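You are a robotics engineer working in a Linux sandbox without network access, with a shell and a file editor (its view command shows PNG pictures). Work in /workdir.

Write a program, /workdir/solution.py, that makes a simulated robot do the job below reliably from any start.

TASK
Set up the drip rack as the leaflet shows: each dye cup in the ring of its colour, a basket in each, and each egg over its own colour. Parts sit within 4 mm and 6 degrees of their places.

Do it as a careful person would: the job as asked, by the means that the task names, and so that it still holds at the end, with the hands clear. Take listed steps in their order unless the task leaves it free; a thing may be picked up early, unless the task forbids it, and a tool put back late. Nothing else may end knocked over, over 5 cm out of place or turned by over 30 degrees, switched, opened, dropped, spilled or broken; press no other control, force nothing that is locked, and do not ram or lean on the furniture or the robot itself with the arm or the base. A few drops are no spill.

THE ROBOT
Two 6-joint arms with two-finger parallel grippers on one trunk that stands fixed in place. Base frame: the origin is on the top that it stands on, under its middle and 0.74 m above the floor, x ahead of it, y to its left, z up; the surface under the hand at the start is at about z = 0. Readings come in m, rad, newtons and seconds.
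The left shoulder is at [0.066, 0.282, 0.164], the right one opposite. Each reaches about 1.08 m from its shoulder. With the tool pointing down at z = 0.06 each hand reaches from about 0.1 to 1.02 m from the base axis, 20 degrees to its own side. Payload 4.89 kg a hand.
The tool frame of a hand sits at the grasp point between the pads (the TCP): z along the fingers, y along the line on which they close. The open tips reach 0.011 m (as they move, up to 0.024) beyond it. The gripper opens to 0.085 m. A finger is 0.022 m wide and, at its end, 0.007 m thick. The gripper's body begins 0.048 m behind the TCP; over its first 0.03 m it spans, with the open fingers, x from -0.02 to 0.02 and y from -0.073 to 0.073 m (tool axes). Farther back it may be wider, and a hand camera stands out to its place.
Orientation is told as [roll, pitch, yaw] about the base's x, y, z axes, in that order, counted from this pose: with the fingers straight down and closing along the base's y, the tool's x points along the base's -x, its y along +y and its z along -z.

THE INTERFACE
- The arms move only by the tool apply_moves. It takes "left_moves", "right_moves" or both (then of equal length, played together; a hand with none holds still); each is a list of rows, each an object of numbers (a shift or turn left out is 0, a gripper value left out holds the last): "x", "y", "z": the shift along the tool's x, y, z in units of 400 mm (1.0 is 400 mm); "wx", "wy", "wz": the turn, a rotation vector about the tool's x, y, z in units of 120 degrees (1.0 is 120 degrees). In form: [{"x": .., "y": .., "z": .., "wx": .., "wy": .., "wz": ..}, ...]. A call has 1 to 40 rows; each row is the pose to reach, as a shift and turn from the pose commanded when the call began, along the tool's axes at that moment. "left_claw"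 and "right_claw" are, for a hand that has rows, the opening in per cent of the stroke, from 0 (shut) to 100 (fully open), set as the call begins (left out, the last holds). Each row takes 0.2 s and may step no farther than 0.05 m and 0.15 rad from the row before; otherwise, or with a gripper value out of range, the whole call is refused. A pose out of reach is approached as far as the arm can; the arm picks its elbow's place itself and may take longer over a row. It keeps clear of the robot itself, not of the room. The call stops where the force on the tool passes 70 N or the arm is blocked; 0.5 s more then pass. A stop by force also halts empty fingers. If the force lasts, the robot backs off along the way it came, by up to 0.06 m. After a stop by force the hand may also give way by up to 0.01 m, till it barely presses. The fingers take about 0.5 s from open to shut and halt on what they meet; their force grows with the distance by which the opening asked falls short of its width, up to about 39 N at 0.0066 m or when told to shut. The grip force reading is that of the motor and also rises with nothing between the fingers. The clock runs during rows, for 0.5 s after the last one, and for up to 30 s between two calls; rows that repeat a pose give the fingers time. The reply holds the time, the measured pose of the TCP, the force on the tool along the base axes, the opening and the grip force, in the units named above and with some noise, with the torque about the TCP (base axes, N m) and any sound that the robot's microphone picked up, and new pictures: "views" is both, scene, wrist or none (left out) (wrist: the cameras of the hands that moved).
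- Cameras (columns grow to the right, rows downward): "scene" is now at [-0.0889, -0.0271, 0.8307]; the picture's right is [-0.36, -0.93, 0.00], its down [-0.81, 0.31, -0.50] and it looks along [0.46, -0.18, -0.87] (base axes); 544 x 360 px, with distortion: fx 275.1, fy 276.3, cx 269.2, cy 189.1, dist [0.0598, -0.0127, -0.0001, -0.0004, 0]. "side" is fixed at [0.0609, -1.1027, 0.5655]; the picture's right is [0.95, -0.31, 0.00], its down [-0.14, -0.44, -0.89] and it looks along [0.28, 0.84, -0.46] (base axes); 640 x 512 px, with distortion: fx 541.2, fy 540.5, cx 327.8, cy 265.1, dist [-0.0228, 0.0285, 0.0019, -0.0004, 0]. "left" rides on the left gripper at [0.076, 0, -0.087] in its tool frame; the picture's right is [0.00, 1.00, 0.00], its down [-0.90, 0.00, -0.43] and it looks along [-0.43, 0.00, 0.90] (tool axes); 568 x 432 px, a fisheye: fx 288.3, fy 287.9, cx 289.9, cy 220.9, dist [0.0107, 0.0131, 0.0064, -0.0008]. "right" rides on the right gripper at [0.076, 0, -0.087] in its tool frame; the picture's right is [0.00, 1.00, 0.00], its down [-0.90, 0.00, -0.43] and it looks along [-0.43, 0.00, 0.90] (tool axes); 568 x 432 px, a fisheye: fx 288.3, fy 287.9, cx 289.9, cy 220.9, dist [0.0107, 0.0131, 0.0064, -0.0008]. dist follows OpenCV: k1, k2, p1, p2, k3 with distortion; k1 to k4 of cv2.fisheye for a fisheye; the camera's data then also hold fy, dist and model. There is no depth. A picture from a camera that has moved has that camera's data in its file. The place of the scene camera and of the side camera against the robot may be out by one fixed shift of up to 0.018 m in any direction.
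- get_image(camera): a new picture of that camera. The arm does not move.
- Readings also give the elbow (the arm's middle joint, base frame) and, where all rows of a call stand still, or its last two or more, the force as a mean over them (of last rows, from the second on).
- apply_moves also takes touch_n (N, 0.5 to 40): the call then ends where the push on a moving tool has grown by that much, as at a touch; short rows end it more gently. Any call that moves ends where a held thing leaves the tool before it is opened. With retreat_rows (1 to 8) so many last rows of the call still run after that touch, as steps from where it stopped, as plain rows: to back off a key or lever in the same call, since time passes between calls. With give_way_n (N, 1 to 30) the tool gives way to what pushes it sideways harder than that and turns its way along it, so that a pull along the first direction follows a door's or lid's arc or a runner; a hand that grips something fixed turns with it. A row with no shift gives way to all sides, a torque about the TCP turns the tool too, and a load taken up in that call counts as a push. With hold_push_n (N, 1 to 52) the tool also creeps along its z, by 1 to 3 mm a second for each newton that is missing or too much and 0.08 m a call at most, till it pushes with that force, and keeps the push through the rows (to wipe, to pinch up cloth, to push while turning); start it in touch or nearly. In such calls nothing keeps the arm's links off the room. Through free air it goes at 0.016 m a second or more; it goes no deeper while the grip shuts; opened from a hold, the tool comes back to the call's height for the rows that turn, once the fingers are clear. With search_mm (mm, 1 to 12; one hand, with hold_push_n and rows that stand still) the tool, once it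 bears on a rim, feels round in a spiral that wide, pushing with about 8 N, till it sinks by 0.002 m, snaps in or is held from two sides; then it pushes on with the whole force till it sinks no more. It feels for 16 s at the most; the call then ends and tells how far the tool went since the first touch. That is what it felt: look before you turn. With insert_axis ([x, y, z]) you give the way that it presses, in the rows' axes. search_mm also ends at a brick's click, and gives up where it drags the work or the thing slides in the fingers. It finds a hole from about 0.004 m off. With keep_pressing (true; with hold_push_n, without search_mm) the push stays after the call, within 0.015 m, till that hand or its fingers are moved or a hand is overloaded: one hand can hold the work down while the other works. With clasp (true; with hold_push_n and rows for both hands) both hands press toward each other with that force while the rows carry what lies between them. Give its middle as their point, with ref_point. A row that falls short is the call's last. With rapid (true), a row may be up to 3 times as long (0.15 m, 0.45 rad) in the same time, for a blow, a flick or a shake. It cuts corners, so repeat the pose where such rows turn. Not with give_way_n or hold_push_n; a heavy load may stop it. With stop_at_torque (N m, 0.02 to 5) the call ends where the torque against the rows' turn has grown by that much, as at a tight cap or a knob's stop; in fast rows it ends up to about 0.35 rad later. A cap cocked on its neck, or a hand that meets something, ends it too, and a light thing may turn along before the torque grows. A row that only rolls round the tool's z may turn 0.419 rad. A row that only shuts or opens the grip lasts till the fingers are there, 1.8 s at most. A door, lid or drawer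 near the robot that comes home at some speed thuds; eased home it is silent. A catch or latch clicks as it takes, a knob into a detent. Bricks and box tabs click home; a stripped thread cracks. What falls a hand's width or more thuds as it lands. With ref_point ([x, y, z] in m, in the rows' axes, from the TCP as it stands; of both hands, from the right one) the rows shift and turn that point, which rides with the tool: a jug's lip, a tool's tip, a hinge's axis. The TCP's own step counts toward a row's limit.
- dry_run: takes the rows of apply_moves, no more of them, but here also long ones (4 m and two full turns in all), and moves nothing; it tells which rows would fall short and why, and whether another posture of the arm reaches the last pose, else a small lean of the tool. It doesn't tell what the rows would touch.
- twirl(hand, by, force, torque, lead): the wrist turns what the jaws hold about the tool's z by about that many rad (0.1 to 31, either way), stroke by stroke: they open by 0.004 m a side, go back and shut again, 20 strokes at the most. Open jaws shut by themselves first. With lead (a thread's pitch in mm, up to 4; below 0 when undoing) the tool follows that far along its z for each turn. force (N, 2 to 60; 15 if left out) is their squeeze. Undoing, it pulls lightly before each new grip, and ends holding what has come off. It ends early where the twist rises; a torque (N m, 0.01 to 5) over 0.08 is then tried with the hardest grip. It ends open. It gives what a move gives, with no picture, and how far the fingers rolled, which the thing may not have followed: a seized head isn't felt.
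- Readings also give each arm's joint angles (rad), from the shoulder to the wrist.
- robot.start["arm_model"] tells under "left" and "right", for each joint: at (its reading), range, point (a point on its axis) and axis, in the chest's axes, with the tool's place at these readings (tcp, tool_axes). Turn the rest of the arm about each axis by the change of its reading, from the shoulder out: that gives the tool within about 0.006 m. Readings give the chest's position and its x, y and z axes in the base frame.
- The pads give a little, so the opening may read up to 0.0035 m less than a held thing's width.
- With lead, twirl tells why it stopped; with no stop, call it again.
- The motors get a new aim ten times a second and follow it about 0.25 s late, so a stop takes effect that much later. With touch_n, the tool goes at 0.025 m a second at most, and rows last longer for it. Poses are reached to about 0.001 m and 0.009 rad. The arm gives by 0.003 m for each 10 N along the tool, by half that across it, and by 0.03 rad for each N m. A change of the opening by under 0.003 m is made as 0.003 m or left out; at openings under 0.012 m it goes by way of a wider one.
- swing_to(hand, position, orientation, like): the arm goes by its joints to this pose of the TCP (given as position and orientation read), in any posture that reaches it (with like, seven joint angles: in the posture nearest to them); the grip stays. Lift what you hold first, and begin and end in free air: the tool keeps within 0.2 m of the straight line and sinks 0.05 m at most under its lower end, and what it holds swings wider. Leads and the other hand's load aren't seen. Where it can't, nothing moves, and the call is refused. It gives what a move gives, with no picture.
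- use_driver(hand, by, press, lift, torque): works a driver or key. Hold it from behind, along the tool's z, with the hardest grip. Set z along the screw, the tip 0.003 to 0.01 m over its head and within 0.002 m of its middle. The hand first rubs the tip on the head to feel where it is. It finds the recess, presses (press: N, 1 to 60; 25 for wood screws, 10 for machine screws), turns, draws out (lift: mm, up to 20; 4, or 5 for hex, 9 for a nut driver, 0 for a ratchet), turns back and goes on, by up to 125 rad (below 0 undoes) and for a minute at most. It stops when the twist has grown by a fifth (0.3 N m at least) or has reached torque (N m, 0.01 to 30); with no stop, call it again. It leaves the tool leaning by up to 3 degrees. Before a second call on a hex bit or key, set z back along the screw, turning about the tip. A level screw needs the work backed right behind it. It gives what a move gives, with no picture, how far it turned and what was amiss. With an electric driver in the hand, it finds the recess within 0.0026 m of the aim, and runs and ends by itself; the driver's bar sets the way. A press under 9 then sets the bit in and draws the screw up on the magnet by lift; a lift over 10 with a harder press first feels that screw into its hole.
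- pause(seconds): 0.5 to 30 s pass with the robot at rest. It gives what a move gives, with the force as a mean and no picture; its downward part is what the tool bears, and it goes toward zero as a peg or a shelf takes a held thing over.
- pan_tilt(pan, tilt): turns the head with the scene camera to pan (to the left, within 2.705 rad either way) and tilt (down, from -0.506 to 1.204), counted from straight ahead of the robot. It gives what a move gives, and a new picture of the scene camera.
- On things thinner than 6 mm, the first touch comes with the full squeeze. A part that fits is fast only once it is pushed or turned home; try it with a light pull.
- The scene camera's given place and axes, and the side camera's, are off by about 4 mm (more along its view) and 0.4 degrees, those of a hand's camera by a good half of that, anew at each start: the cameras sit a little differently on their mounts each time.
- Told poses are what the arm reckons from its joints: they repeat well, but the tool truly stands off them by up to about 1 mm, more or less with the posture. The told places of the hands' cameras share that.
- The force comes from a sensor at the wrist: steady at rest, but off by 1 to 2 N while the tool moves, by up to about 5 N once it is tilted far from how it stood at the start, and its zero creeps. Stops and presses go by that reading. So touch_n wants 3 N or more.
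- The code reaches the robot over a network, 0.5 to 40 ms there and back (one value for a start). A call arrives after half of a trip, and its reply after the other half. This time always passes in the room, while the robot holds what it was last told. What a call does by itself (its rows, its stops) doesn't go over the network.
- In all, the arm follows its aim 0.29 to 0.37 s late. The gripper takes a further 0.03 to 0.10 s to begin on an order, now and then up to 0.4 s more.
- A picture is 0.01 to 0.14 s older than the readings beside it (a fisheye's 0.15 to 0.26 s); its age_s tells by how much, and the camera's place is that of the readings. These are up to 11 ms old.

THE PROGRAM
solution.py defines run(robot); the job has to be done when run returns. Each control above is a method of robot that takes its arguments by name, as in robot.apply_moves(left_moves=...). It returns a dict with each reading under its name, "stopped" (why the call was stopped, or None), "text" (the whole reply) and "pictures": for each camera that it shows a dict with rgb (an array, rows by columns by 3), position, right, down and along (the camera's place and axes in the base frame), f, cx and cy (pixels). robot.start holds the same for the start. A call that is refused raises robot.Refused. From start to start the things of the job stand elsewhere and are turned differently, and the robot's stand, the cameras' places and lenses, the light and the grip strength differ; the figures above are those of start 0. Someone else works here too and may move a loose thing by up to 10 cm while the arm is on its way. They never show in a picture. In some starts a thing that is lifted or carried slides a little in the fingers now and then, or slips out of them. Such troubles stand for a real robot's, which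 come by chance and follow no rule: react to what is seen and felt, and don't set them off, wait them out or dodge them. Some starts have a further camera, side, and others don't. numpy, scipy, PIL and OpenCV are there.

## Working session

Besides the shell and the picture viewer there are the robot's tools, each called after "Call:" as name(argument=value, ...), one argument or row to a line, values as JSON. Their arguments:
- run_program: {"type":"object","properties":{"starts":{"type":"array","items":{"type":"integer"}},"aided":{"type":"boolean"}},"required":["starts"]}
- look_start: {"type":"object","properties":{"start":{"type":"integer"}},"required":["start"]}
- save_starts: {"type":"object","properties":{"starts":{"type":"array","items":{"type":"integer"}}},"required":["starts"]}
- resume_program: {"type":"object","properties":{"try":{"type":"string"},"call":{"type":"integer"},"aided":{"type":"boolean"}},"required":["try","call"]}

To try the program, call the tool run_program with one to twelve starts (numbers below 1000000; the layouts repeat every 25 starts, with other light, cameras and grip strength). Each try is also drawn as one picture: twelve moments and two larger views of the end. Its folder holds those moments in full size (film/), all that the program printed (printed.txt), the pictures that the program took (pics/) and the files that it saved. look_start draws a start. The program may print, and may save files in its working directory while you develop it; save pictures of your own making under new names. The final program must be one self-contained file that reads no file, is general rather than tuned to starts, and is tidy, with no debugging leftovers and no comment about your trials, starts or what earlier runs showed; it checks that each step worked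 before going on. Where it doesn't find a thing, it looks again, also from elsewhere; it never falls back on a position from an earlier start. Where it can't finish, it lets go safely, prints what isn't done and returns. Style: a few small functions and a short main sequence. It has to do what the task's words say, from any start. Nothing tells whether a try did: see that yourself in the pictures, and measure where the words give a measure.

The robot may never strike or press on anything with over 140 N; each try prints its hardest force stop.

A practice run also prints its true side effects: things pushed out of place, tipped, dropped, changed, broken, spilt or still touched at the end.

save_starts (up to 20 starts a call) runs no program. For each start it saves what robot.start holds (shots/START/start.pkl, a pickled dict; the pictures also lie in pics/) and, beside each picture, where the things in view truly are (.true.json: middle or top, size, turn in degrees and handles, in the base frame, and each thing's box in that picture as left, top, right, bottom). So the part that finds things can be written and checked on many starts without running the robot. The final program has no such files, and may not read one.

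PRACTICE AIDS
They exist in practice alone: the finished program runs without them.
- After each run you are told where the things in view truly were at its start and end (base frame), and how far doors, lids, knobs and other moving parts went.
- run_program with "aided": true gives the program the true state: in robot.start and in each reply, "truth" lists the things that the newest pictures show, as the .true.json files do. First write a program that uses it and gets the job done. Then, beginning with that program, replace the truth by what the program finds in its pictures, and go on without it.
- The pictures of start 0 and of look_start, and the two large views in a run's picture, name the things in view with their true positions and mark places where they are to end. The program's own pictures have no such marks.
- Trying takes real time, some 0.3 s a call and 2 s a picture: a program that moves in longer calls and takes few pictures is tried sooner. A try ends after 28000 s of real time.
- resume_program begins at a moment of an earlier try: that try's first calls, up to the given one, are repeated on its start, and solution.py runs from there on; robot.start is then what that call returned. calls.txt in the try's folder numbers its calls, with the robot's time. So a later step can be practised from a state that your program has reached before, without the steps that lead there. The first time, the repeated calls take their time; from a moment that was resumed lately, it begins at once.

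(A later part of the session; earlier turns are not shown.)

```bash
cd /workdir && wc -l src/*.py && cat build.sh && cat stub.py && cat dev.py
```

```text
   66 src/10_head.py
  108 src/15_shapes.py
  117 src/20_arm.py
  325 src/30_vision.py
  120 src/40_plan.py
  378 src/50_job.py
 1114 total
cat /workdir/src/*.py > /workdir/prog.py
import sys
sys.path.insert(0,'/workdir')
import dev
def run(robot):
    dev.main(robot)
"""dev harness: logs estimates against the truth (never used for control)."""
import sys,pickle,time
import prog
from prog import *
OUT=None
def log(*a):
    print(*a,file=OUT,flush=True)
NAMES={'cup':'%s dye cup','egg':'%s egg'}
class Spy:
    def __init__(s,robot):
        s.r=robot;s.start=robot.start;s.Refused=robot.Refused;s.n=0;s.truth=[];s.known=[];s.pics=[];s.t=0;s.forces=[]
    def __getattr__(s,name):
        def f(**k):
            r=getattr(s.r,name)(**k);s.n+=1;h='left' if 'left_moves' in k else 'right';s.t=r.get('time',s.t)
            if r.get('stopped'): log('   #%d t%.0f STOP'%(s.n,s.t),r['stopped'][:90],np.round(r[h+'_position'],3),r[h+'_wrist_force'])
            for l in r['text'].split('\n'):
                if 'leant' in l or 'blocked' in l: log('   #%d LEANT'%s.n,l[:120],np.round(r['right_position'],3))
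                if 'out of reach' in l: log('   #%d SHORT'%s.n,l[60:230],np.round(r['right_position'],3),np.round(r['right_joint angles'],2))
            snd=[l for l in r['text'].split('\n') if any(w in l.lower() for w in('sound','heard','thud','click','crack'))]
            if snd: log('   #%d t%.0f SOUND'%(s.n,s.t),snd)
            if r.get('pictures'):
                s.truth=r.get('truth') or []
                s.pics.append(dict(n=s.n,t=s.t,truth=s.truth,reply={k:v for k,v in r.items() if k.startswith(('right_','left_'))},hand=list(r['pictures'])[0]))
                left=list(s.known);new=[]
                pairs=sorted(((norm(np.subtract(u['centre'],t['centre'])),i,j) for i,t in enumerate(s.truth) for j,u in enumerate(left) if u['name']==t['name']))
                ui,uj=set(),set()
                for d,i,j in pairs:
                    if i in ui or j in uj or (d>0.15 and s.truth[i]['name'] in('leaflet','drip basket','white egg')): continue
                    ui.add(i);uj.add(j);t=s.truth[i]
                    if d>0.0025 and not any(w in t['name'] for w in s.busy): log('   #%d t%.0f MOVED'%(s.n,s.t),t['name'],left[j]['centre'],t['centre'],t['tilt'])
                s.known=[u for j,u in enumerate(left) if j not in uj]+list(s.truth)
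            return r
        return f
    busy=()
def true_of(spy,p):
    n=NAMES[p.kind.name]%p.colour if p.kind.name in NAMES else 'drip '+p.kind.name
    c=[t for t in spy.truth if t['name']==n]
    return min(c,key=lambda t:norm(p.place-t['centre'])) if c else None
def compare(spy,p):
    t=true_of(spy,p);s='%s %s m%.2f'%(p.colour,p.kind.name,p.match)
    if not t: return s+' at %s tilt %.1f'%(p.place.round(3),tilt(p.pose))
    c=p.place+(p.pose[:3,2]*0.003 if p.kind is BASKET else 0)
    s+=' err %s tilt %.1f/%d'%(((c-t['centre'])*1e3).round(1),tilt(p.pose),t['tilt'])
    if p.kind is BASKET: s+=' dyaw %.1f'%((np.degrees(np.arctan2(p.pose[1,0],p.pose[0,0]))-t['yaw']-90+180)%360-180)
    if p.kind is EGG and 30<tilt(p.pose)<150: s+=' dyaw %.1f'%((np.degrees(np.arctan2(p.pose[1,2],p.pose[0,2]))-t['yaw']+45)%90-45)
    return s
class DevJob(Job):
    def note(s,what,*a):
        spy=s.arm.robot
        if what in('locate','load','seen','grip'):
            extra=''
            if what=='load':
                extra=' | held '+compare(spy,a[1]).split(' ',3)[3]+' gap %.1f F%.0f'%(s.arm.gap*1e3,s.arm.reply[s.arm.name+'_grip_force'])+(' SLID' if a[2] else '')
            if what=='seen':
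                extra=' %s E%.2f views %d'%(a[0].ring,error(a[0],s.goal(a[0].kind,a[0].ring)),len(s.lastviews));spy.pics[-1]['group']=s.lastviews;spy.busy=()
            log('  #%d'%spy.n,what,compare(spy,a[0]),extra)
            spy.pics[-1].setdefault('notes',[]).append((what,a[0].kind.name,a[0].colour,a[0].pose,s.load.pose if s.load else None,a[0].ring))
        elif what=='plan':
            p,col,cost,g,stop,arm=a;spy.busy=(p.colour+' '+('dye cup' if p.kind is CUP else 'egg'),) if p.kind is not BASKET else ('basket',)
            log('#%d t%.0f plan %s %s at %s -> %s %s cost %.1f grip %s lean %.0f'%(spy.n,spy.t,p.colour,p.kind.name,p.place.round(3),col,'REDO' if p.ring else '' if stop is None else 'STAGE %s %s'%(stop[:3,3].round(2),arm.name),cost,g.group,tilt(stance(p)@g.pose,-1)))
        elif what=='aim': log('  aim %.1f drop %.0f'%(a[0],a[1]*1e3))
        else: log('  #%d'%spy.n,what.upper(),*a)
    def views(s,poses):
        spy=s.arm.robot;k=len(spy.pics);V=super().views(poses);s.lastviews=[p['n'] for p in spy.pics[k:]];return V
    def travel(s,goal):
        try: super().travel(goal)
        except Mishap as e: log('  #%d NOTRAVEL'%s.arm.robot.n,e,goal[:3,3].round(2));raise
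    def survey(s):
        t0=time.time();super().survey()
        log('#%d survey %.0fs rack %.2f:'%(s.arm.robot.n,time.time()-t0,s.rack.match),' '.join('%s%s%.2f'%(p.colour[0],p.kind.name[0],p.match) for p in s.parts if not p.ring))
def main(robot,after=None):
    global OUT
    OUT=open('log.txt','w');spy=Spy(robot);jobs=[]
    def make(r):
        jobs.append(DevJob(r));return jobs[0]
    prog.Job=make
    try:
        prog.run(spy)
        if after: after(jobs[0],spy)
    except Exception:
        import traceback;log(traceback.format_exc());print('EXC',traceback.format_exc()[-300:])
    finally:
        prog.Job=Job
        import resource;u=resource.getrusage(0);log('END calls %d t %.0f rss %d MB cpu %.0f s'%(spy.n,spy.t,u.ru_maxrss/1024,u.ru_utime))
        j=jobs[0] if jobs else None
        pickle.dump(dict(pics=spy.pics,mount=j and j.right.camera.mount,rack=j and j.rack and j.rack.pose,slots=j and j.slots),open('log.pkl','wb'))
```

```bash
cd /workdir && cat src/10_head.py src/15_shapes.py src/20_arm.py
```

```text
"""Set up the drip rack: cups in their rings, a basket in each cup, each egg upright over its colour."""
from collections import Counter
from contextlib import suppress
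from dataclasses import dataclass, replace
from functools import cached_property

import cv2
import numpy as np
from scipy import ndimage
from scipy.spatial import cKDTree
from scipy.spatial.transform import Rotation

X, Y, Z = np.eye(3)
DOWN = np.diag([-1.0, 1.0, -1.0, 1.0])      # the tool with its fingers straight down


# ---------------------------------------------------------------- frames

def frame(shift=(0, 0, 0), turn=(0, 0, 0)):
    """4x4 poses from shifts and rotation vectors."""
    shift, turn = np.broadcast_arrays(np.asarray(shift, float), np.asarray(turn, float))
    pose = np.tile(np.eye(4), shift.shape[:-1] + (1, 1))
    pose[..., :3, :3] = Rotation.from_rotvec(turn.reshape(-1, 3).copy()).as_matrix().reshape(turn.shape + (3,))
    pose[..., :3, 3] = shift
    return pose


def about(axis, degrees):
    return frame(turn=np.radians(degrees)[..., None] * axis)


def raised(pose, height):
    return frame(np.asarray(height)[..., None] * Z) @ pose


def carry(pose, points):
    """Points of a frame, told in the frame that the pose is given in."""
    return points @ np.swapaxes(pose[..., :3, :3], -1, -2) + pose[..., None, :3, 3]


def rotvec(pose):
    return Rotation.from_matrix(pose[..., :3, :3]).as_rotvec()


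def turn_between(first, second):
    """Degrees by which two poses are turned against each other."""
    return np.degrees(norm(rotvec(np.linalg.inv(first) @ second)))


def dot(a, b):
    return (a * b).sum(-1)


def norm(a):
    return np.linalg.norm(a, axis=-1)


def unit(a):
    return a / (norm(a)[..., None] + 1e-12)


def tilt(pose, sign=1):
    """Degrees between the z axis of a pose and the vertical."""
    return np.degrees(np.arccos(np.clip(sign * pose[..., 2, 2], -1, 1)))


# ---------------------------------------------------------------- the things of the job

COLOURS = ('red', 'yellow', 'green', 'blue')
RING_PITCH, RING_HEIGHT = 0.088, 0.0497


def grid(*axes):
    return np.stack(np.meshgrid(*axes, indexing='ij'), -1).reshape(-1, len(axes))


def box(low, high, step=0.004):
    return grid(*(np.linspace(a, b, int((b - a) / step) + 2) for a, b in zip(low, high)))


def lathe(radii, heights, count=60):
    """Points of a shape that is round about its z axis."""
    radii, heights = (np.reshape(a, (-1, 1, 1)) for a in np.broadcast_arrays(radii, heights))
    angles = np.linspace(0, 2 * np.pi, count, endpoint=False)[:, None]
    return (radii * (np.cos(angles) * X + np.sin(angles) * Y) + heights * Z).reshape(-1, 3)


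def spun(pose, count):
    return about(Z, np.arange(count) * 360 / count) @ pose


def resting(*heights_and_leans):
    return np.array([frame(height * Z) @ about(Y, lean) for height, lean in heights_and_leans])


@dataclass(eq=False)
class Outline:
    points: np.ndarray  # of a convex piece
    opens: int = 0      # for a hole: 1 if it shows from above, -1 from below
    shade: str = ''     # if not the thing's colour


@dataclass(eq=False)
class Kind:
    name: str
    outlines: list
    skin: np.ndarray    # points all over it
    mark: tuple         # seen from above: height, inner and outer radius, radius at which it is surely past
    rests: np.ndarray   # the poses in which it stays put, the usual one first
    stops: np.ndarray = None        # the poses in which it may be set down on its way
    seat: float = 0.0   # height of its frame in the finished rack
    sunk: float = 0.0   # height up to which it is hidden there
    pivot: float = 0.0  # where on its axis lies the point that it rocks about
    round: bool = True  # its outlines don't show a spin about its axis


@dataclass(eq=False)
class Part:
    kind: Kind
    colour: str
    pose: np.ndarray
    match: float = 0.0      # how well the pictures bear it out, 0 to 1
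    ring: str = ''          # the ring of the rack that it is in or over

    @property
    def place(self):
        return self.pose[:3, 3]


def kinds():
    along = np.cos(np.linspace(0, np.pi, 31))
    egg = lathe(0.0212 * np.sqrt(1 - along ** 2) * (1 - 0.09 * along), 0.0277 * along)
    cup = lathe([0.027, 0.033, 0.034], [-0.0375, 0.035, 0.0378])
    tab = box((0.0333, -0.01, 0), (0.0363, 0.01, 0.0295))
    flange, ring = lathe(0.0375, [-0.0025, 0]), lathe(0.0413, 0)
    holes = [Outline(lathe(radius, height), opens)
             for radius, height, opens in ((0.026, 0, 1), (0.0145, -0.018, 1), (0.0255, -0.0085, -1), (0.0145, -0.0226, -1))]
    cups, eggs = resting((0.0375, 0), (0.0305, 85), (0.0378, 180)), resting((0.0215, 90), (0.035, 0), (0.035, 180))
    baskets = resting((0.0226, 0), (0.0295, 47), (0.0362, -70), (0.0135, -157))
    return (Kind('ring', [Outline(ring), Outline(lathe(0.0315, 0), 1)], ring, (RING_HEIGHT, 0.0315, 0.0413, 0.046),
                 resting((RING_HEIGHT, 0))),
            Kind('cup', [Outline(cup), Outline(lathe(0.0309, 0.0375), 1, 'bright')],
                 lathe(np.linspace(0.028, 0.034, 16), np.linspace(-0.0375, 0.0375, 16)), (0.045, 0, 0.03, 0.05),
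                 np.r_[cups[:1], spun(cups[1], 12), cups[2:]], cups[:2], 0.0555, 0.055),
            Kind('basket', [Outline(flange), *holes],
                 np.r_[flange, tab, lathe(np.linspace(0.026, 0.0375, 9), 0, 120), lathe([0.029, 0.018], [-0.01, -0.0226])],
                 (0.0226, 0.026, 0.0375, 0.042),
                 np.r_[baskets[:1], spun(baskets[1], 8), spun(baskets[3], 8)], baskets[[0, 2, 3]], 0.097, 0.088),
            Kind('egg', [Outline(egg)], egg, (0.025, 0, 0.018, 0.033),
                 np.r_[spun(eggs[0], 6), eggs[1:]], eggs[:1], 0.1005, 0.098, -0.008))


RING, CUP, BASKET, EGG = kinds()
SPOKES = carry(spun(np.eye(4), 6), np.linspace((0.02, 0, -0.017), (0.025, 0, -0.009), 4)).reshape(-1, 3)
TAB = np.r_[grid([0.0336, 0.036], [-0.0095, 0.0095], [0, 0.026]), grid([0.0336, 0.036], [-0.0065, 0.0065], [0.029])]
TAB_TOP = grid([0.034], np.linspace(-0.006, 0.006, 5), [0.0275])


def fingertip(opening):
    """How far the fingers reach beyond the TCP."""
    return np.sqrt(0.0575 ** 2 - (opening / 2 - 0.0055) ** 2) - 0.033


def gripper(opening):
    """Balls (x, y, z, radius) that fill the gripper and its camera, in the tool frame."""
    finger = np.r_[grid([-0.01, 0, 0.01], [0.001, 0.006], [-0.001], [0.001]),
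                   grid([-0.007, 0, 0.007], [0.0035], [-0.006, -0.013], [0.004]),
                   grid([-0.005, 0.005], [0.007], [-0.022, -0.032], [0.007]),
                   [[0, 0.012, -0.043, 0.014], [0, 0.015, -0.057, 0.017], [0, 0.012, -0.075, 0.021]]]
    side = np.r_[finger + [0, opening / 2, fingertip(opening), 0],
                 [[0, 0.012, -0.068, 0.021], [0, 0.03, -0.08, 0.024], [0, 0.02, -0.1, 0.032]]]
    return np.r_[side, side * [1, -1, 1, 1], [[0, 0, -0.125, 0.042], [0.05, 0, -0.11, 0.02], [0.076, 0, -0.087, 0.027]]]


# ---------------------------------------------------------------- the arms

UPPER, FORE, SIDEWAYS, WRIST, HAND = 0.425, 0.392, 0.134, 0.1, 0.242      # link lengths
STROKE = 0.085
PARKED = np.array([1.57, -0.45, 1.1, 0.65, 1.57, 0.0])      # joints with the arm folded behind its base
READY = np.array([0.0, -0.25, 1.8, 1.55, 1.57, 0.0])        # joints with the hand high in front of its base


class Arm:
    """Kinematics and moves of one arm. The left arm is the mirror image of the right one."""

    def __init__(self, robot, name):
        model = robot.start['arm_model'][name]
        self.robot, self.name, self.reply, self.camera = robot, name, robot.start, Camera()
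        self.mirror = np.array([1, -1 if name == 'left' else 1, 1])
        self.base = np.add(model['point'][0], robot.start['chest position'])
        self.limits = np.delete(model['range'], 2, 0)

    @property
    def pose(self):
        turn = Rotation.from_euler('xyz', self.reply[self.name + '_orientation'])
        return frame(self.reply[self.name + '_position'], turn.as_rotvec()) @ DOWN

    @property
    def joints(self):
        return np.delete(self.reply[self.name + '_joint angles'], 2)

    @property
    def gap(self):
        return self.reply[self.name + '_finger_gap']

    def at(self, posture):
        return abs(self.joints - posture).max() < 0.1

    def inverse(self, pose):
        """Joints for tool poses, elbow up; NaN where out of reach."""
        x, z = pose[..., :3, 0] * self.mirror, pose[..., :3, 2] * self.mirror
        wrist = (pose[..., :3, 3] - self.base) * self.mirror - HAND * z
        with np.errstate(invalid='ignore'):
            pan = np.arctan2(wrist[..., 1], wrist[..., 0]) - np.arcsin(SIDEWAYS / norm(wrist[..., :2]))
            out = np.stack([np.cos(pan), np.sin(pan), 0 * pan], -1)
            pitch = np.arctan2(-dot(z, out), -z[..., 2])
            link = np.cos(pitch)[..., None] * out - np.sin(pitch)[..., None] * Z
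            a, b = dot(wrist - WRIST * link, out), (wrist - WRIST * link)[..., 2]
            elbow = np.arccos((a * a + b * b - UPPER ** 2 - FORE ** 2) / (2 * UPPER * FORE))
            lift = np.arctan2(a, b) - np.arctan2(FORE * np.sin(elbow), UPPER + FORE * np.cos(elbow))
            q = np.stack([pan, lift, elbow, lift + elbow - pitch, np.arccos(dot(z, np.cross(Z, out))),
                          np.arctan2(dot(x, np.cross(link, z)), -dot(x, link))], -1)
            return np.where(((self.leeway(q) > 0.02) & (elbow > 0.25))[..., None], q, np.nan)

    def leeway(self, q):
        """How far the joints are from the nearest end of a range."""
        return np.minimum(q - self.limits[:, 0], self.limits[:, 1] - q).min(-1)

    def forward(self, q):
        """Tool poses, and the links as (start, end, radius) from the base outward."""
        pan, lift, elbow, wrist1, wrist2, roll = np.moveaxis(q, -1, 0)[..., None]
        out = np.cos(pan) * X + np.sin(pan) * Y
        side = np.cross(Z, out)
        bend = UPPER * (np.sin(lift) * out + np.cos(lift) * Z)
        w1 = bend + FORE * (np.sin(lift + elbow) * out + np.cos(lift + elbow) * Z)
        link = np.cos(lift + elbow - wrist1) * out - np.sin(lift + elbow - wrist1) * Z
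        z = np.cross(side, link) * np.sin(wrist2) + side * np.cos(wrist2)
        x = np.cross(link, z) * np.sin(roll) - link * np.cos(roll)
        w2, w3 = w1 + SIDEWAYS * side, w1 + SIDEWAYS * side + WRIST * link
        links = [(0 * out - 0.16 * Z, 0 * out + 0.02 * Z, 0.072), (0.038 * side, 0.158 * side, 0.06),
                 (0.138 * side, bend + 0.138 * side, 0.05), (bend + 0.027 * side, bend + 0.147 * side, 0.055),
                 (bend, w1, 0.04), (w1 - 0.013 * side, w2, 0.05), (w2, w3, 0.05), (w3 - 0.02 * z, w3 + 0.1 * z, 0.045)]
        pose = frame(self.base + (w3 + HAND * z) * self.mirror)
        pose[..., :3, :3] = np.stack([x * self.mirror, np.cross(z * self.mirror, x * self.mirror), z * self.mirror], -1)
        return pose, [(self.base + a * self.mirror, self.base + b * self.mirror, r) for a, b, r in links]

    def rows(self, poses):
        """Rows for a run of poses, with rotation vectors that go on smoothly past half a turn."""
        steps, rows, last = np.linalg.inv(self.pose) @ poses, [], np.zeros(3)
        for step, turn in zip(steps, rotvec(steps)):
            last = min(turn, turn - 2 * np.pi * unit(turn), key=lambda other: norm(other - last))
            values = np.r_[step[:3, 3] / 0.4, last / np.radians(120)]
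            rows.append(dict(zip(('x', 'y', 'z', 'wx', 'wy', 'wz'), values.tolist())))
        return rows

    def call(self, rows, opening=None, **options):
        if opening is not None:
            options[self.name + '_claw'] = float(np.clip(100 * opening / STROKE, 0, 100))
        self.reply = self.robot.apply_moves(**{self.name + '_moves': rows}, **options)
        return not self.reply['stopped'] and 'leant' not in self.reply['text']

    def follow(self, poses, step=0.035, **options):
        """Move through densely spaced poses. False if the arm met something on the way."""
        lengths = np.maximum(norm(np.diff(poses[:, :3, 3], axis=0)) / step,
                             norm(rotvec(np.linalg.inv(poses[:-1]) @ poses[1:])) / 0.11)
        along = np.r_[0, np.cumsum(lengths)]
        marks = np.linspace(0, along[-1], int(along[-1]) + 2)[1:]
        poses = poses[np.searchsorted(along, marks - 1e-9)]
        return all(self.call(self.rows(run), **options) for run in np.array_split(poses, len(poses) // 24 + 1))

    def straight(self, goal, **options):
        start, share = self.pose, np.linspace(0, 1, 200)[:, None]
        poses = frame(share * (goal - start)[:3, 3]) @ start @ frame(turn=share * rotvec(np.linalg.inv(start) @ goal))
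        return self.follow(poses, **options)

    def swing(self, q):
        """Go by the joints to a posture, in stages short enough to keep the path known."""
        stages = int(np.abs(q - self.joints).max() / 0.9) + 1
        for stage in np.linspace(self.joints, q, stages + 1)[1:]:
            pose = self.forward(stage)[0] @ DOWN
            self.reply = self.robot.swing_to(
                hand=self.name, position=pose[:3, 3].tolist(), like=np.insert(stage, 2, 0).tolist(),
                orientation=Rotation.from_matrix(pose[:3, :3]).as_euler('xyz').tolist())

    def fold(self, posture):
        """Raise the hand above the base, turn the base, and take a posture."""
        self.swing(np.r_[self.joints[0], PARKED[1:5], self.joints[5]])
        self.swing(np.r_[posture[0], PARKED[1:5], posture[5]])
        self.swing(posture)
```

```bash
cd /workdir && cat src/50_job.py
```

```text
# ---------------------------------------------------------------- the job

NEAR = 0.05         # height of the last look before a grip or a release
SQUEEZE = 0.0035    # by how much the opening asked falls short of a part's width
DETOUR = 4          # cost of setting a part down on the way
RISKY = 80          # cost from which a move isn't tried
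HANDOVER = 2        # further cost if the left arm brings it there
ORDER = (CUP, BASKET, EGG)
STRICTNESS = (0.6, 0.7, 0.8, 0.8, 0.9, 0.9, 1, 1, np.inf)       # share of the tolerance let pass after so many corrections
SWEEP = np.r_[frame(grid([0.46], np.linspace(0.2, -0.85, 7), [0.33]), -np.pi / 2 * Z),
              frame(grid([0.33], np.linspace(-0.95, 0.1, 7), [0.33]), np.pi / 2 * Z)] @ DOWN
OVER_RACK = frame([(0, 0, 0.2), (-0.03, -0.06, 0.2), (-0.03, 0.06, 0.2), (0, 0, 0.2)]) @ about(Z, np.array([90, 0, 0, -90])) @ DOWN


class Mishap(Exception):
    """A step didn't work out."""


def check(fine, trouble):
    if not fine:
        raise Mishap(trouble)


def error(part, goal):
    """How far a part is off a goal, as a share of what the task allows."""
    angle = turn_between(goal, part.pose) if part.kind is BASKET else tilt(part.pose)
    return max(norm(part.place - goal[:3, 3]) / 0.004, angle / 6)


def stance(part):
    """The frame in which grips are laid on a part. An egg that leans a little in its basket is taken from above."""
    return frame(part.place) if part.kind is EGG and part.ring and tilt(part.pose) < 30 else part.pose


class Job:
    """The work, and what is known of the table. The left arm only fetches what the right one can't get at."""

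    def __init__(self, robot):
        self.right, self.left = Arm(robot, 'right'), Arm(robot, 'left')
        self.arm = self.right   # the one at work; the other is parked
        self.rack, self.slots, self.parts = None, {}, []
        self.clearance = lambda points: np.minimum(points[..., 2] - Room.TALLEST, 0.66 - points[..., 0])
        self.load = None        # the part in the hand, with its pose in the tool frame
        self.grip = self.origin = None      # how it is held, and where the tool took it
        self.failed, self.corrections, self.surveys = [], Counter(), 0

    def note(self, *what):
        pass

    # ---- what is where

    def seated(self, kind, ring):
        return next((part for part in self.parts if (part.kind, part.ring) == (kind, ring)), None)

    def holder(self, kind, ring):
        return self.rack if kind is CUP else self.seated(ORDER[ORDER.index(kind) - 1], ring)

    def seat(self, kind, ring):
        return self.rack.pose @ frame(self.slots[ring] + kind.seat * Z)

    def goal(self, kind, ring):
        """The seat of a part; an egg follows the axis of its basket, and a basket that of its cup half way."""
        seat = self.seat(kind, ring)
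        seat[:2, 3] += {CUP: 0, BASKET: 0.5, EGG: 1}[kind] * (self.holder(kind, ring).place - seat[:3, 3])[:2]
        return seat

    def sits(self, kind, ring):
        """Whether a part is well within the tolerance. A basket that bears an egg is left alone."""
        part = self.seated(kind, ring)
        return part and (error(part, self.goal(kind, ring)) < STRICTNESS[self.corrections[kind, ring]]
                         or kind is BASKET and self.seated(EGG, ring))

    def todo(self):
        """The kind of part whose turn it is, with each ring in which it doesn't sit yet."""
        stages = ([(kind, ring) for ring in COLOURS if not self.sits(kind, ring)] for kind in ORDER)
        return next((stage for stage in stages if stage), [])

    # ---- moving

    def other(self, arm):
        return self.left if arm is self.right else self.right

    def planner(self, arm, but=None):
        things = [part for part in [self.rack, *self.parts] if part not in (None, but)]
        return Planner(arm, self.other(arm), self.clearance, things, self.failed)

    def use(self, arm):
        """Park the other arm, and bring this one into the family of postures that it works in."""
        if not self.other(arm).at(PARKED):
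            self.other(arm).fold(PARKED)
        self.arm = arm
        if arm.at(PARKED) or not arm.at(arm.inverse(arm.pose)):
            arm.fold(READY)

    def expect(self, fine, tool, trouble='something is in the way'):
        """Check a step; a tool pose at which it failed is shunned from then on."""
        if not fine:
            self.failed.append(tool)
            raise Mishap(trouble)

    def move(self, goal, **options):
        self.expect(self.arm.straight(goal, **options), goal)

    def travel(self, goal):
        balls = gripper(self.arm.gap)
        if self.load:
            balls = np.r_[balls, np.insert(carry(self.load.pose, self.load.kind.skin[::23]), 3, 0.01, 1)]
        check(not np.isnan(self.arm.inverse(goal)).any(), 'out of reach')
        cost, way = self.planner(self.arm).route(goal, balls)
        self.expect(cost < np.inf and self.arm.follow(way, step=0.04), goal)

    def lower(self, goal, allowance):
        """Come down to a pose; the tool may touch something no farther from it than allowed."""
        self.move(raised(goal, 0.04))
        self.arm.straight(goal, step=0.005, touch_n=5)
        self.expect(norm(self.arm.pose[:3, 3] - goal[:3, 3]) < allowance, goal)

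    # ---- looking

    def look(self):
        self.arm.call([{}, {}], views='wrist')
        return View(self.arm.camera, self.arm.reply['pictures'][self.arm.name], self.arm.pose, self.arm.gap)

    def views(self, poses):
        """Pictures from those of some tool poses that the arm can get to."""
        views = []
        for pose in poses:
            with suppress(Mishap):
                self.travel(pose)
                views.append(self.look())
        check(views, 'there is nowhere to look from')
        return views

    def place_rack(self, views):
        """Find the rack, and learn from its rings how the camera sits on the hand."""
        rack, slots = find_rack(views)
        check(rack.match > 0.15 and len({slot[1] for slot in slots.values()}) == 4, 'the rack is not in sight')
        views += self.views(rack.pose @ OVER_RACK)
        rack = fit(rack, views, np.r_[FLAT, MOUNT] if not self.rack else FLAT)
        for part in self.parts:
            part.pose = rack.pose @ np.linalg.inv(self.rack.pose) @ part.pose
        self.rack, self.slots = rack, slots

    def survey(self):
        """Find all that isn't in the rack yet, each time from other places."""
        self.surveys += 1
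        views = self.views(frame(0.06 * (self.surveys % 3 - 1) * Y) @ SWEEP)
        self.parts = [part for part in self.parts if part.ring]
        if not self.rack or fit(self.rack, views, FLAT, (0.002, 0.001)).match < 0.15:
            self.place_rack(views)
        for kind, colour, count in [(kind, colour, 1) for kind in (CUP, EGG) for colour in COLOURS] + [(BASKET, 'white', 4)]:
            count -= sum((part.kind, part.colour) == (kind, colour) for part in self.parts)
            self.parts += find(kind, colour, views, self.parts, count) if count else []
        self.clearance = Room(views, [self.rack, *self.parts], self.arm.base).clearance
        for kind, ring in self.todo():
            if not self.seated(kind, ring) and sum(part.kind is kind for part in self.parts) < 4:
                self.measure(kind, ring)

    def locate(self, part, view, least=0.3):
        """Make sure that a thing is still in its place; the calibrated camera places a loose part more exactly."""
        seen = fit(part, [view], FLAT if self.arm is self.right else FREE, (0.004, 0.002, 0.001))
        self.note('locate', seen)
        if seen.match < least or norm(seen.place - part.place) > 0.01:
            self.parts = [other for other in self.parts if other is not part]
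            raise Mishap(f'the {part.colour} {part.kind.name} has gone')
        if part is not self.rack and not part.ring:
            seen = turned(seen, [view], 0.25)
            check(turn_between(seen.pose, part.pose) < 20, f'the {part.colour} {part.kind.name} has been turned')
            part.pose = seen.pose if self.arm is self.right else part.pose

    def around(self, ring):
        """Tool poses from which the camera sees a ring's stack from several sides, as low as there is room for."""
        for side in (45, 135, 225, 315):
            turns, leans = grid([side, side - 20, side + 20], [-40, -25, -10, 5, 20]).T
            tools = self.seat(EGG, ring) @ about(Z, turns) @ about(Y, leans) @ DOWN @ frame(-0.075 * Z)
            costs = self.planner(self.arm).effort(tools, gripper(STROKE))
            if costs.min() < 4:
                yield tools[np.argmin(np.where(costs < 4, costs + leans / 8, np.inf))]

    def measure(self, kind, ring):
        """See whether a part is in a ring's stack, and how it sits there."""
        part = Part(kind, 'white' if kind is BASKET else ring, self.goal(kind, ring), ring=ring)
        self.parts.append(part)
        try:
            seen = settled(part, self.holder(kind, ring), self.views(self.around(ring)))
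        finally:
            self.parts.remove(part)
        self.note('seen', seen)
        if seen.match > 0.35:
            self.parts.append(seen)

    def confirm(self):
        """See from above the rack, with the hand well clear of it, that all eggs are still there."""
        for view, rings in zip(self.views(raised(self.rack.pose @ OVER_RACK[1:3], 0.04)), (COLOURS[2:], COLOURS[:2])):
            for ring in rings:
                self.locate(self.seated(EGG, ring), view)

    # ---- handling

    def holding(self):
        return self.load is not None and self.arm.gap > self.grip.width - SQUEEZE + 0.001

    def take(self, part, grip):
        self.travel(raised(stance(part) @ grip.pose, LIFT))
        self.locate(part, self.look())
        self.move(raised(stance(part) @ grip.pose, NEAR), opening=grip.opening)
        self.locate(part, self.look())
        self.note('grip', part)
        self.lower(stance(part) @ grip.pose, 0.004)
        self.parts.remove(part)
        self.grip, self.origin = grip, self.arm.pose
        self.load = Part(part.kind, part.colour, np.linalg.inv(self.origin) @ part.pose)
        self.load.pose[1, 3] = 0
        self.arm.call([{}] * 4, grip.width - SQUEEZE)
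        self.expect(self.holding(), self.origin, 'the grip missed')

    def watch_load(self):
        """See that the part is still in the hand, and follow it if it has plainly slid or turned."""
        view = self.look()
        check(self.holding(), 'the part slipped out')
        believed = replace(self.load, pose=self.arm.pose @ self.load.pose)
        seen = fit(believed, [view], FREE)
        turn = turn_between(seen.pose, believed.pose)
        slid = seen.match > 0.62 and (norm(seen.place - believed.place) > 0.0035 or turn > 4.5)
        self.note('load', seen, believed, slid)
        if slid:
            self.load.pose = np.linalg.inv(self.arm.pose) @ seen.pose
        return view

    def aim(self, goals):
        """The best tool pose for leaving the load at one of some goals, and that goal."""
        drops = np.repeat(np.arange(0.0005, 0.016, 0.002), len(goals))
        goals = np.tile(goals, (8, 1, 1))
        tools = raised(goals @ np.linalg.inv(self.load.pose), drops)
        costs = self.planner(self.arm).effort(tools, self.grip.balls) + (drops / 0.004) ** 2
        best = np.argmin(costs)
        check(costs[best] < np.inf, 'there is no room to put the part down')
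        self.aimed = costs[best], drops[best]
        return tools[best], goals[best]

    def transfer(self, goal, holder):
        """Carry the load to just over a goal, in a holder or on the table; gives the goal in the spin chosen."""
        self.move(raised(self.arm.pose, LIFT), step=0.02)
        self.watch_load()
        tool, goal = self.aim(goal @ spun(np.eye(4), 1 if self.load.kind is BASKET else 24))
        self.travel(raised(tool, LIFT))
        view = self.watch_load()
        if holder:
            self.locate(holder, view, 0.1)
        self.move(raised(self.aim([goal])[0], NEAR), step=0.02)
        return goal

    def put(self, goal):
        self.watch_load()
        tool = self.aim([goal])[0]
        self.note('aim', *self.aimed)
        self.lower(tool, 0.025 if self.load.kind is CUP else 0.015)
        self.arm.call([{}] * 4, self.grip.opening)
        self.load = None
        self.move(raised(tool, NEAR), step=0.015)
        self.move(raised(tool, LIFT), opening=STROKE)

    def install(self, part, ring):
        """Put the part just taken in the rack. One that is only set right keeps its spin, so that errors cancel."""
        goal = self.goal(part.kind, ring)
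        if part.ring and turn_between(part.pose, goal) < 30:
            self.move(raised(self.arm.pose, NEAR), step=0.02)
        else:
            goal = self.transfer(goal, self.holder(part.kind, ring))
        self.put(goal)
        self.measure(part.kind, ring)
        check(self.seated(part.kind, ring), 'the part is not in the rack')

    def let_go(self):
        """Put back what is still held, and raise the open hand."""
        def rise():
            self.arm.straight(raised(self.arm.pose, np.clip(0.25 - self.arm.pose[2, 3], 0, LIFT)), step=0.02)

        self.arm.call([{}] * 2)
        if self.holding():
            rise()
            with suppress(Mishap):
                self.travel(raised(self.origin, LIFT))
            self.arm.straight(raised(self.arm.pose, self.origin[2, 3] - self.arm.pose[2, 3]), step=0.005, touch_n=5)
        if self.load:
            self.arm.call([{}] * 4, self.grip.opening)
        self.load = None
        rise()
        self.arm.call([{}] * 2, STROKE)

    # ---- choosing

    def stops(self, part):
        """Poses on the freest spots of the table where a part can be set down."""
        poses = [pose for pose in part.kind.stops if part.kind is EGG or tilt(pose) < tilt(part.pose) + 10]
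        spots = grid(np.linspace(-0.9, 0.12, 36), np.linspace(0.16, 0.55, 14), [0])[:, [1, 0, 2]]
        free = np.minimum(self.clearance(spots), self.planner(self.right).things.query(spots)[0]).clip(max=0.13)
        score = free - 0.5 * (norm(spots - self.right.base) - 0.5) ** 2
        best = [band[np.argmax(score[band])] for band in np.split(np.arange(len(spots)), 3)]
        return [stop for index in best if free[index] > 0.05 for pose in poses for stop in frame(spots[index]) @ spun(pose, 12)]

    def plan(self, part, ring, detours=False):
        """Cost, grip and arm of the best next move that brings a part toward a ring, and the stop on the way, if any."""
        def taking(arm):
            return self.planner(arm, part).efforts(kind, stance(part)) + [grip.cost for grip in GRIPS[kind]]

        def leaving(arm, poses, drop=0.001):
            planner = self.planner(arm, part)
            return np.array([in_any_spin(kind, planner.efforts(kind, raised(pose, drop))) for pose in poses])

        def best(arm, stops, costs):
            stop, grip = np.unravel_index(np.argmin(costs), costs.shape)
            return costs[stop, grip], GRIPS[kind][grip], arm, stops[stop]

        kind = part.kind
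        first, last = taking(self.right), leaving(self.right, [self.goal(kind, ring)], 0.007 if kind is EGG else 0.001)
        last[:, [not grip.final for grip in GRIPS[kind]]] = np.inf
        plans = [best(self.right, [None], first + last)]
        if detours and plans[0][0] > DETOUR + 3 and (stops := self.stops(part)):
            between, onward = leaving(self.right, stops), np.inf
            for _ in range(3):
                onward = DETOUR + (between + np.r_[last, between + onward].min(0)).min(1, keepdims=True)
            plans.append(best(self.right, stops, first + between + onward))
            fetch = taking(self.left) + HANDOVER
            if min(fetch) < min(first):
                plans.append(best(self.left, stops, fetch + leaving(self.left, stops) + onward))
        return min(plans, key=lambda plan: plan[0])

    def choices(self):
        """Pairs of a part and a ring that could be next; a part that sits badly stays with its ring."""
        for kind, ring in self.todo():
            loose = [part for part in self.parts if part.kind is kind and not part.ring and part.colour in (ring, 'white')]
            for part in [self.seated(kind, ring)] if self.seated(kind, ring) else loose:
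                yield part, ring

    def bring(self):
        """Make the easiest move that is due."""
        choices = list(self.choices())
        check(choices, 'a part is not in sight')
        for part, ring in sorted(choices, key=lambda choice: (not choice[0].ring, self.plan(*choice)[0])):
            cost, grip, arm, stop = self.plan(part, ring, detours=True)
            self.corrections[part.kind, ring] += bool(part.ring)
            if cost < RISKY:
                break
        self.note('plan', part, ring, cost, grip, stop, arm)
        check(cost < RISKY, 'there is no room for a grip')
        self.use(arm)
        self.take(part, grip)
        if stop is None:
            self.install(part, ring)
        else:
            self.put(self.transfer(stop, None))
            self.use(self.right)
            self.survey()

    def report(self):
        for kind in ORDER:
            for ring in COLOURS:
                part = self.seated(kind, ring)
                if not part or error(part, self.seat(kind, ring)) > 1:
                    print(f'Not done: the {kind.name} of the {ring} ring is', 'off its place.' if part else 'not in the rack.')


def run(robot):
    job = Job(robot)
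    for _ in range(12):
        try:
            job.use(job.right)
            job.survey()
            for _ in range(40):
                if job.todo():
                    job.bring()
            job.confirm()
            break
        except (Mishap, robot.Refused) as trouble:
            job.note('mishap', trouble)
            job.let_go()
    job.report()
```

```bash
cd /workdir && cat exp5.py
```

```text
"""practice only: turning an egg in its seat"""
from dev import *
import dev
class J(DevJob):
    def todo(s):
        return next(([(k,s.only)] for k in ORDER if not s.seated(k,s.only)),[])
    def straighten(s,egg,axis,lift,sink,margin,squeeze):
        ball=egg.place+EGG.pivot*egg.pose[:3,2]
        turn=unit(np.cross(egg.pose[:3,2],axis))*np.arccos(np.clip(egg.pose[:3,2]@axis,-1,1))
        spins,ups=grid(SPINS,np.arange(-.002,.0081,.001)).T
        firsts=frame(egg.place+ups[:,None]*egg.pose[:3,2],-turn/2)@about(Z,spins)@DOWN@frame(-fingertip(.042)*Z)
        rock=frame(ball,turn)@frame(-ball);lasts=rock@firsts
        balls=np.r_[gripper(.054),gripper(.042)[:6],gripper(.042)[:6]*[1,-1,1,1]];pl=s.planner(s.arm,egg)
        low=np.min([(carry(t,balls[:,:3])[...,2]-balls[:,3]).min(1) for t in(firsts,lasts)],0)-s.holder(EGG,egg.ring).place[2]
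        cost=np.maximum(pl.effort(firsts,balls),pl.effort(lasts,balls))+np.where(low<margin,np.inf,0)+ups/.001
        b=np.argmin(cost);check(cost[b]<np.inf,'no room');first=firsts[b]
        s.travel(raised(first,.06));s.move(raised(first,.02),opening=.054,step=.02)
        s.arm.straight(first,step=.005,touch_n=5)
        at=s.arm.pose;s.arm.call([{}]*4,.042-squeeze);gap,force=s.arm.gap,s.arm.reply['right_grip_force']
        last=rock@at;share=np.linspace(0,1,100)
        way=raised(frame(ball,share[:,None]*turn)@frame(-ball)@at,lift*np.minimum(1,np.minimum(share,1-share)*4)-sink*share**4)
        s.arm.call(s.arm.rows(np.r_[way[9::10],way[-1:]]));end=s.arm.pose;F=s.arm.reply['right_wrist_force']
        s.arm.call([{}]*4,.054);s.move(raised(end,.05),step=.015);s.move(raised(end,.1),opening=STROKE)
        return dict(first=first,at=at,last=last,end=end,up=ups[b],gap=gap,force=force,F=F)
def main(robot):
    dev.OUT=open('log.txt','w');spy=Spy(robot);j=J(spy);out=[]
    rng=np.random.default_rng(int(abs(robot.start['right_position'][0])*1e5));j.only=COLOURS[rng.integers(4)]
    while spy.n<660:
        try:
            j.use(j.right);j.survey()
            while spy.n<660:
                if j.todo() or tilt(j.seated(EGG,j.only).pose)>30:
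                    if not j.todo(): break
                    j.bring();continue
                egg=j.seated(EGG,j.only);spy.busy=('egg',);t=tilt(egg.pose);a=rng.uniform(0,2*np.pi)
                want=0 if t>3 else rng.choice([5,6,8,15])
                axis=np.r_[np.sin(np.radians(want))*np.array([np.cos(a),np.sin(a)]),np.cos(np.radians(want))]
                lift,sink=[(0,0),(.002,0),(.002,.0007)][rng.integers(3)];margin=rng.choice([.0012,.003]);squeeze=rng.choice([.0035,.006])
                r=j.straighten(egg,axis,lift,sink,margin,squeeze);j.parts.remove(egg);j.measure(EGG,j.only);new=j.seated(EGG,j.only)
                if new:
                    out.append(dict(r,before=egg.pose,axis=axis,after=new.pose,lift=lift,sink=sink,margin=margin,squeeze=squeeze,true=true_of(spy,new),n=spy.n))
                    log('TRIAL %.1f -> want %d got %.1f/%d'%(t,want,tilt(new.pose),out[-1]['true']['tilt']),lift,sink,margin,squeeze,'up %.0f gap %.1f F%.0f'%(r['up']*1e3,r['gap']*1e3,r['force']))
                    pickle.dump(out,open('trials.pkl','wb'))
            break
        except (Mishap,robot.Refused) as e: log('MISHAP',e);j.let_go()
    log('END',spy.n)
```

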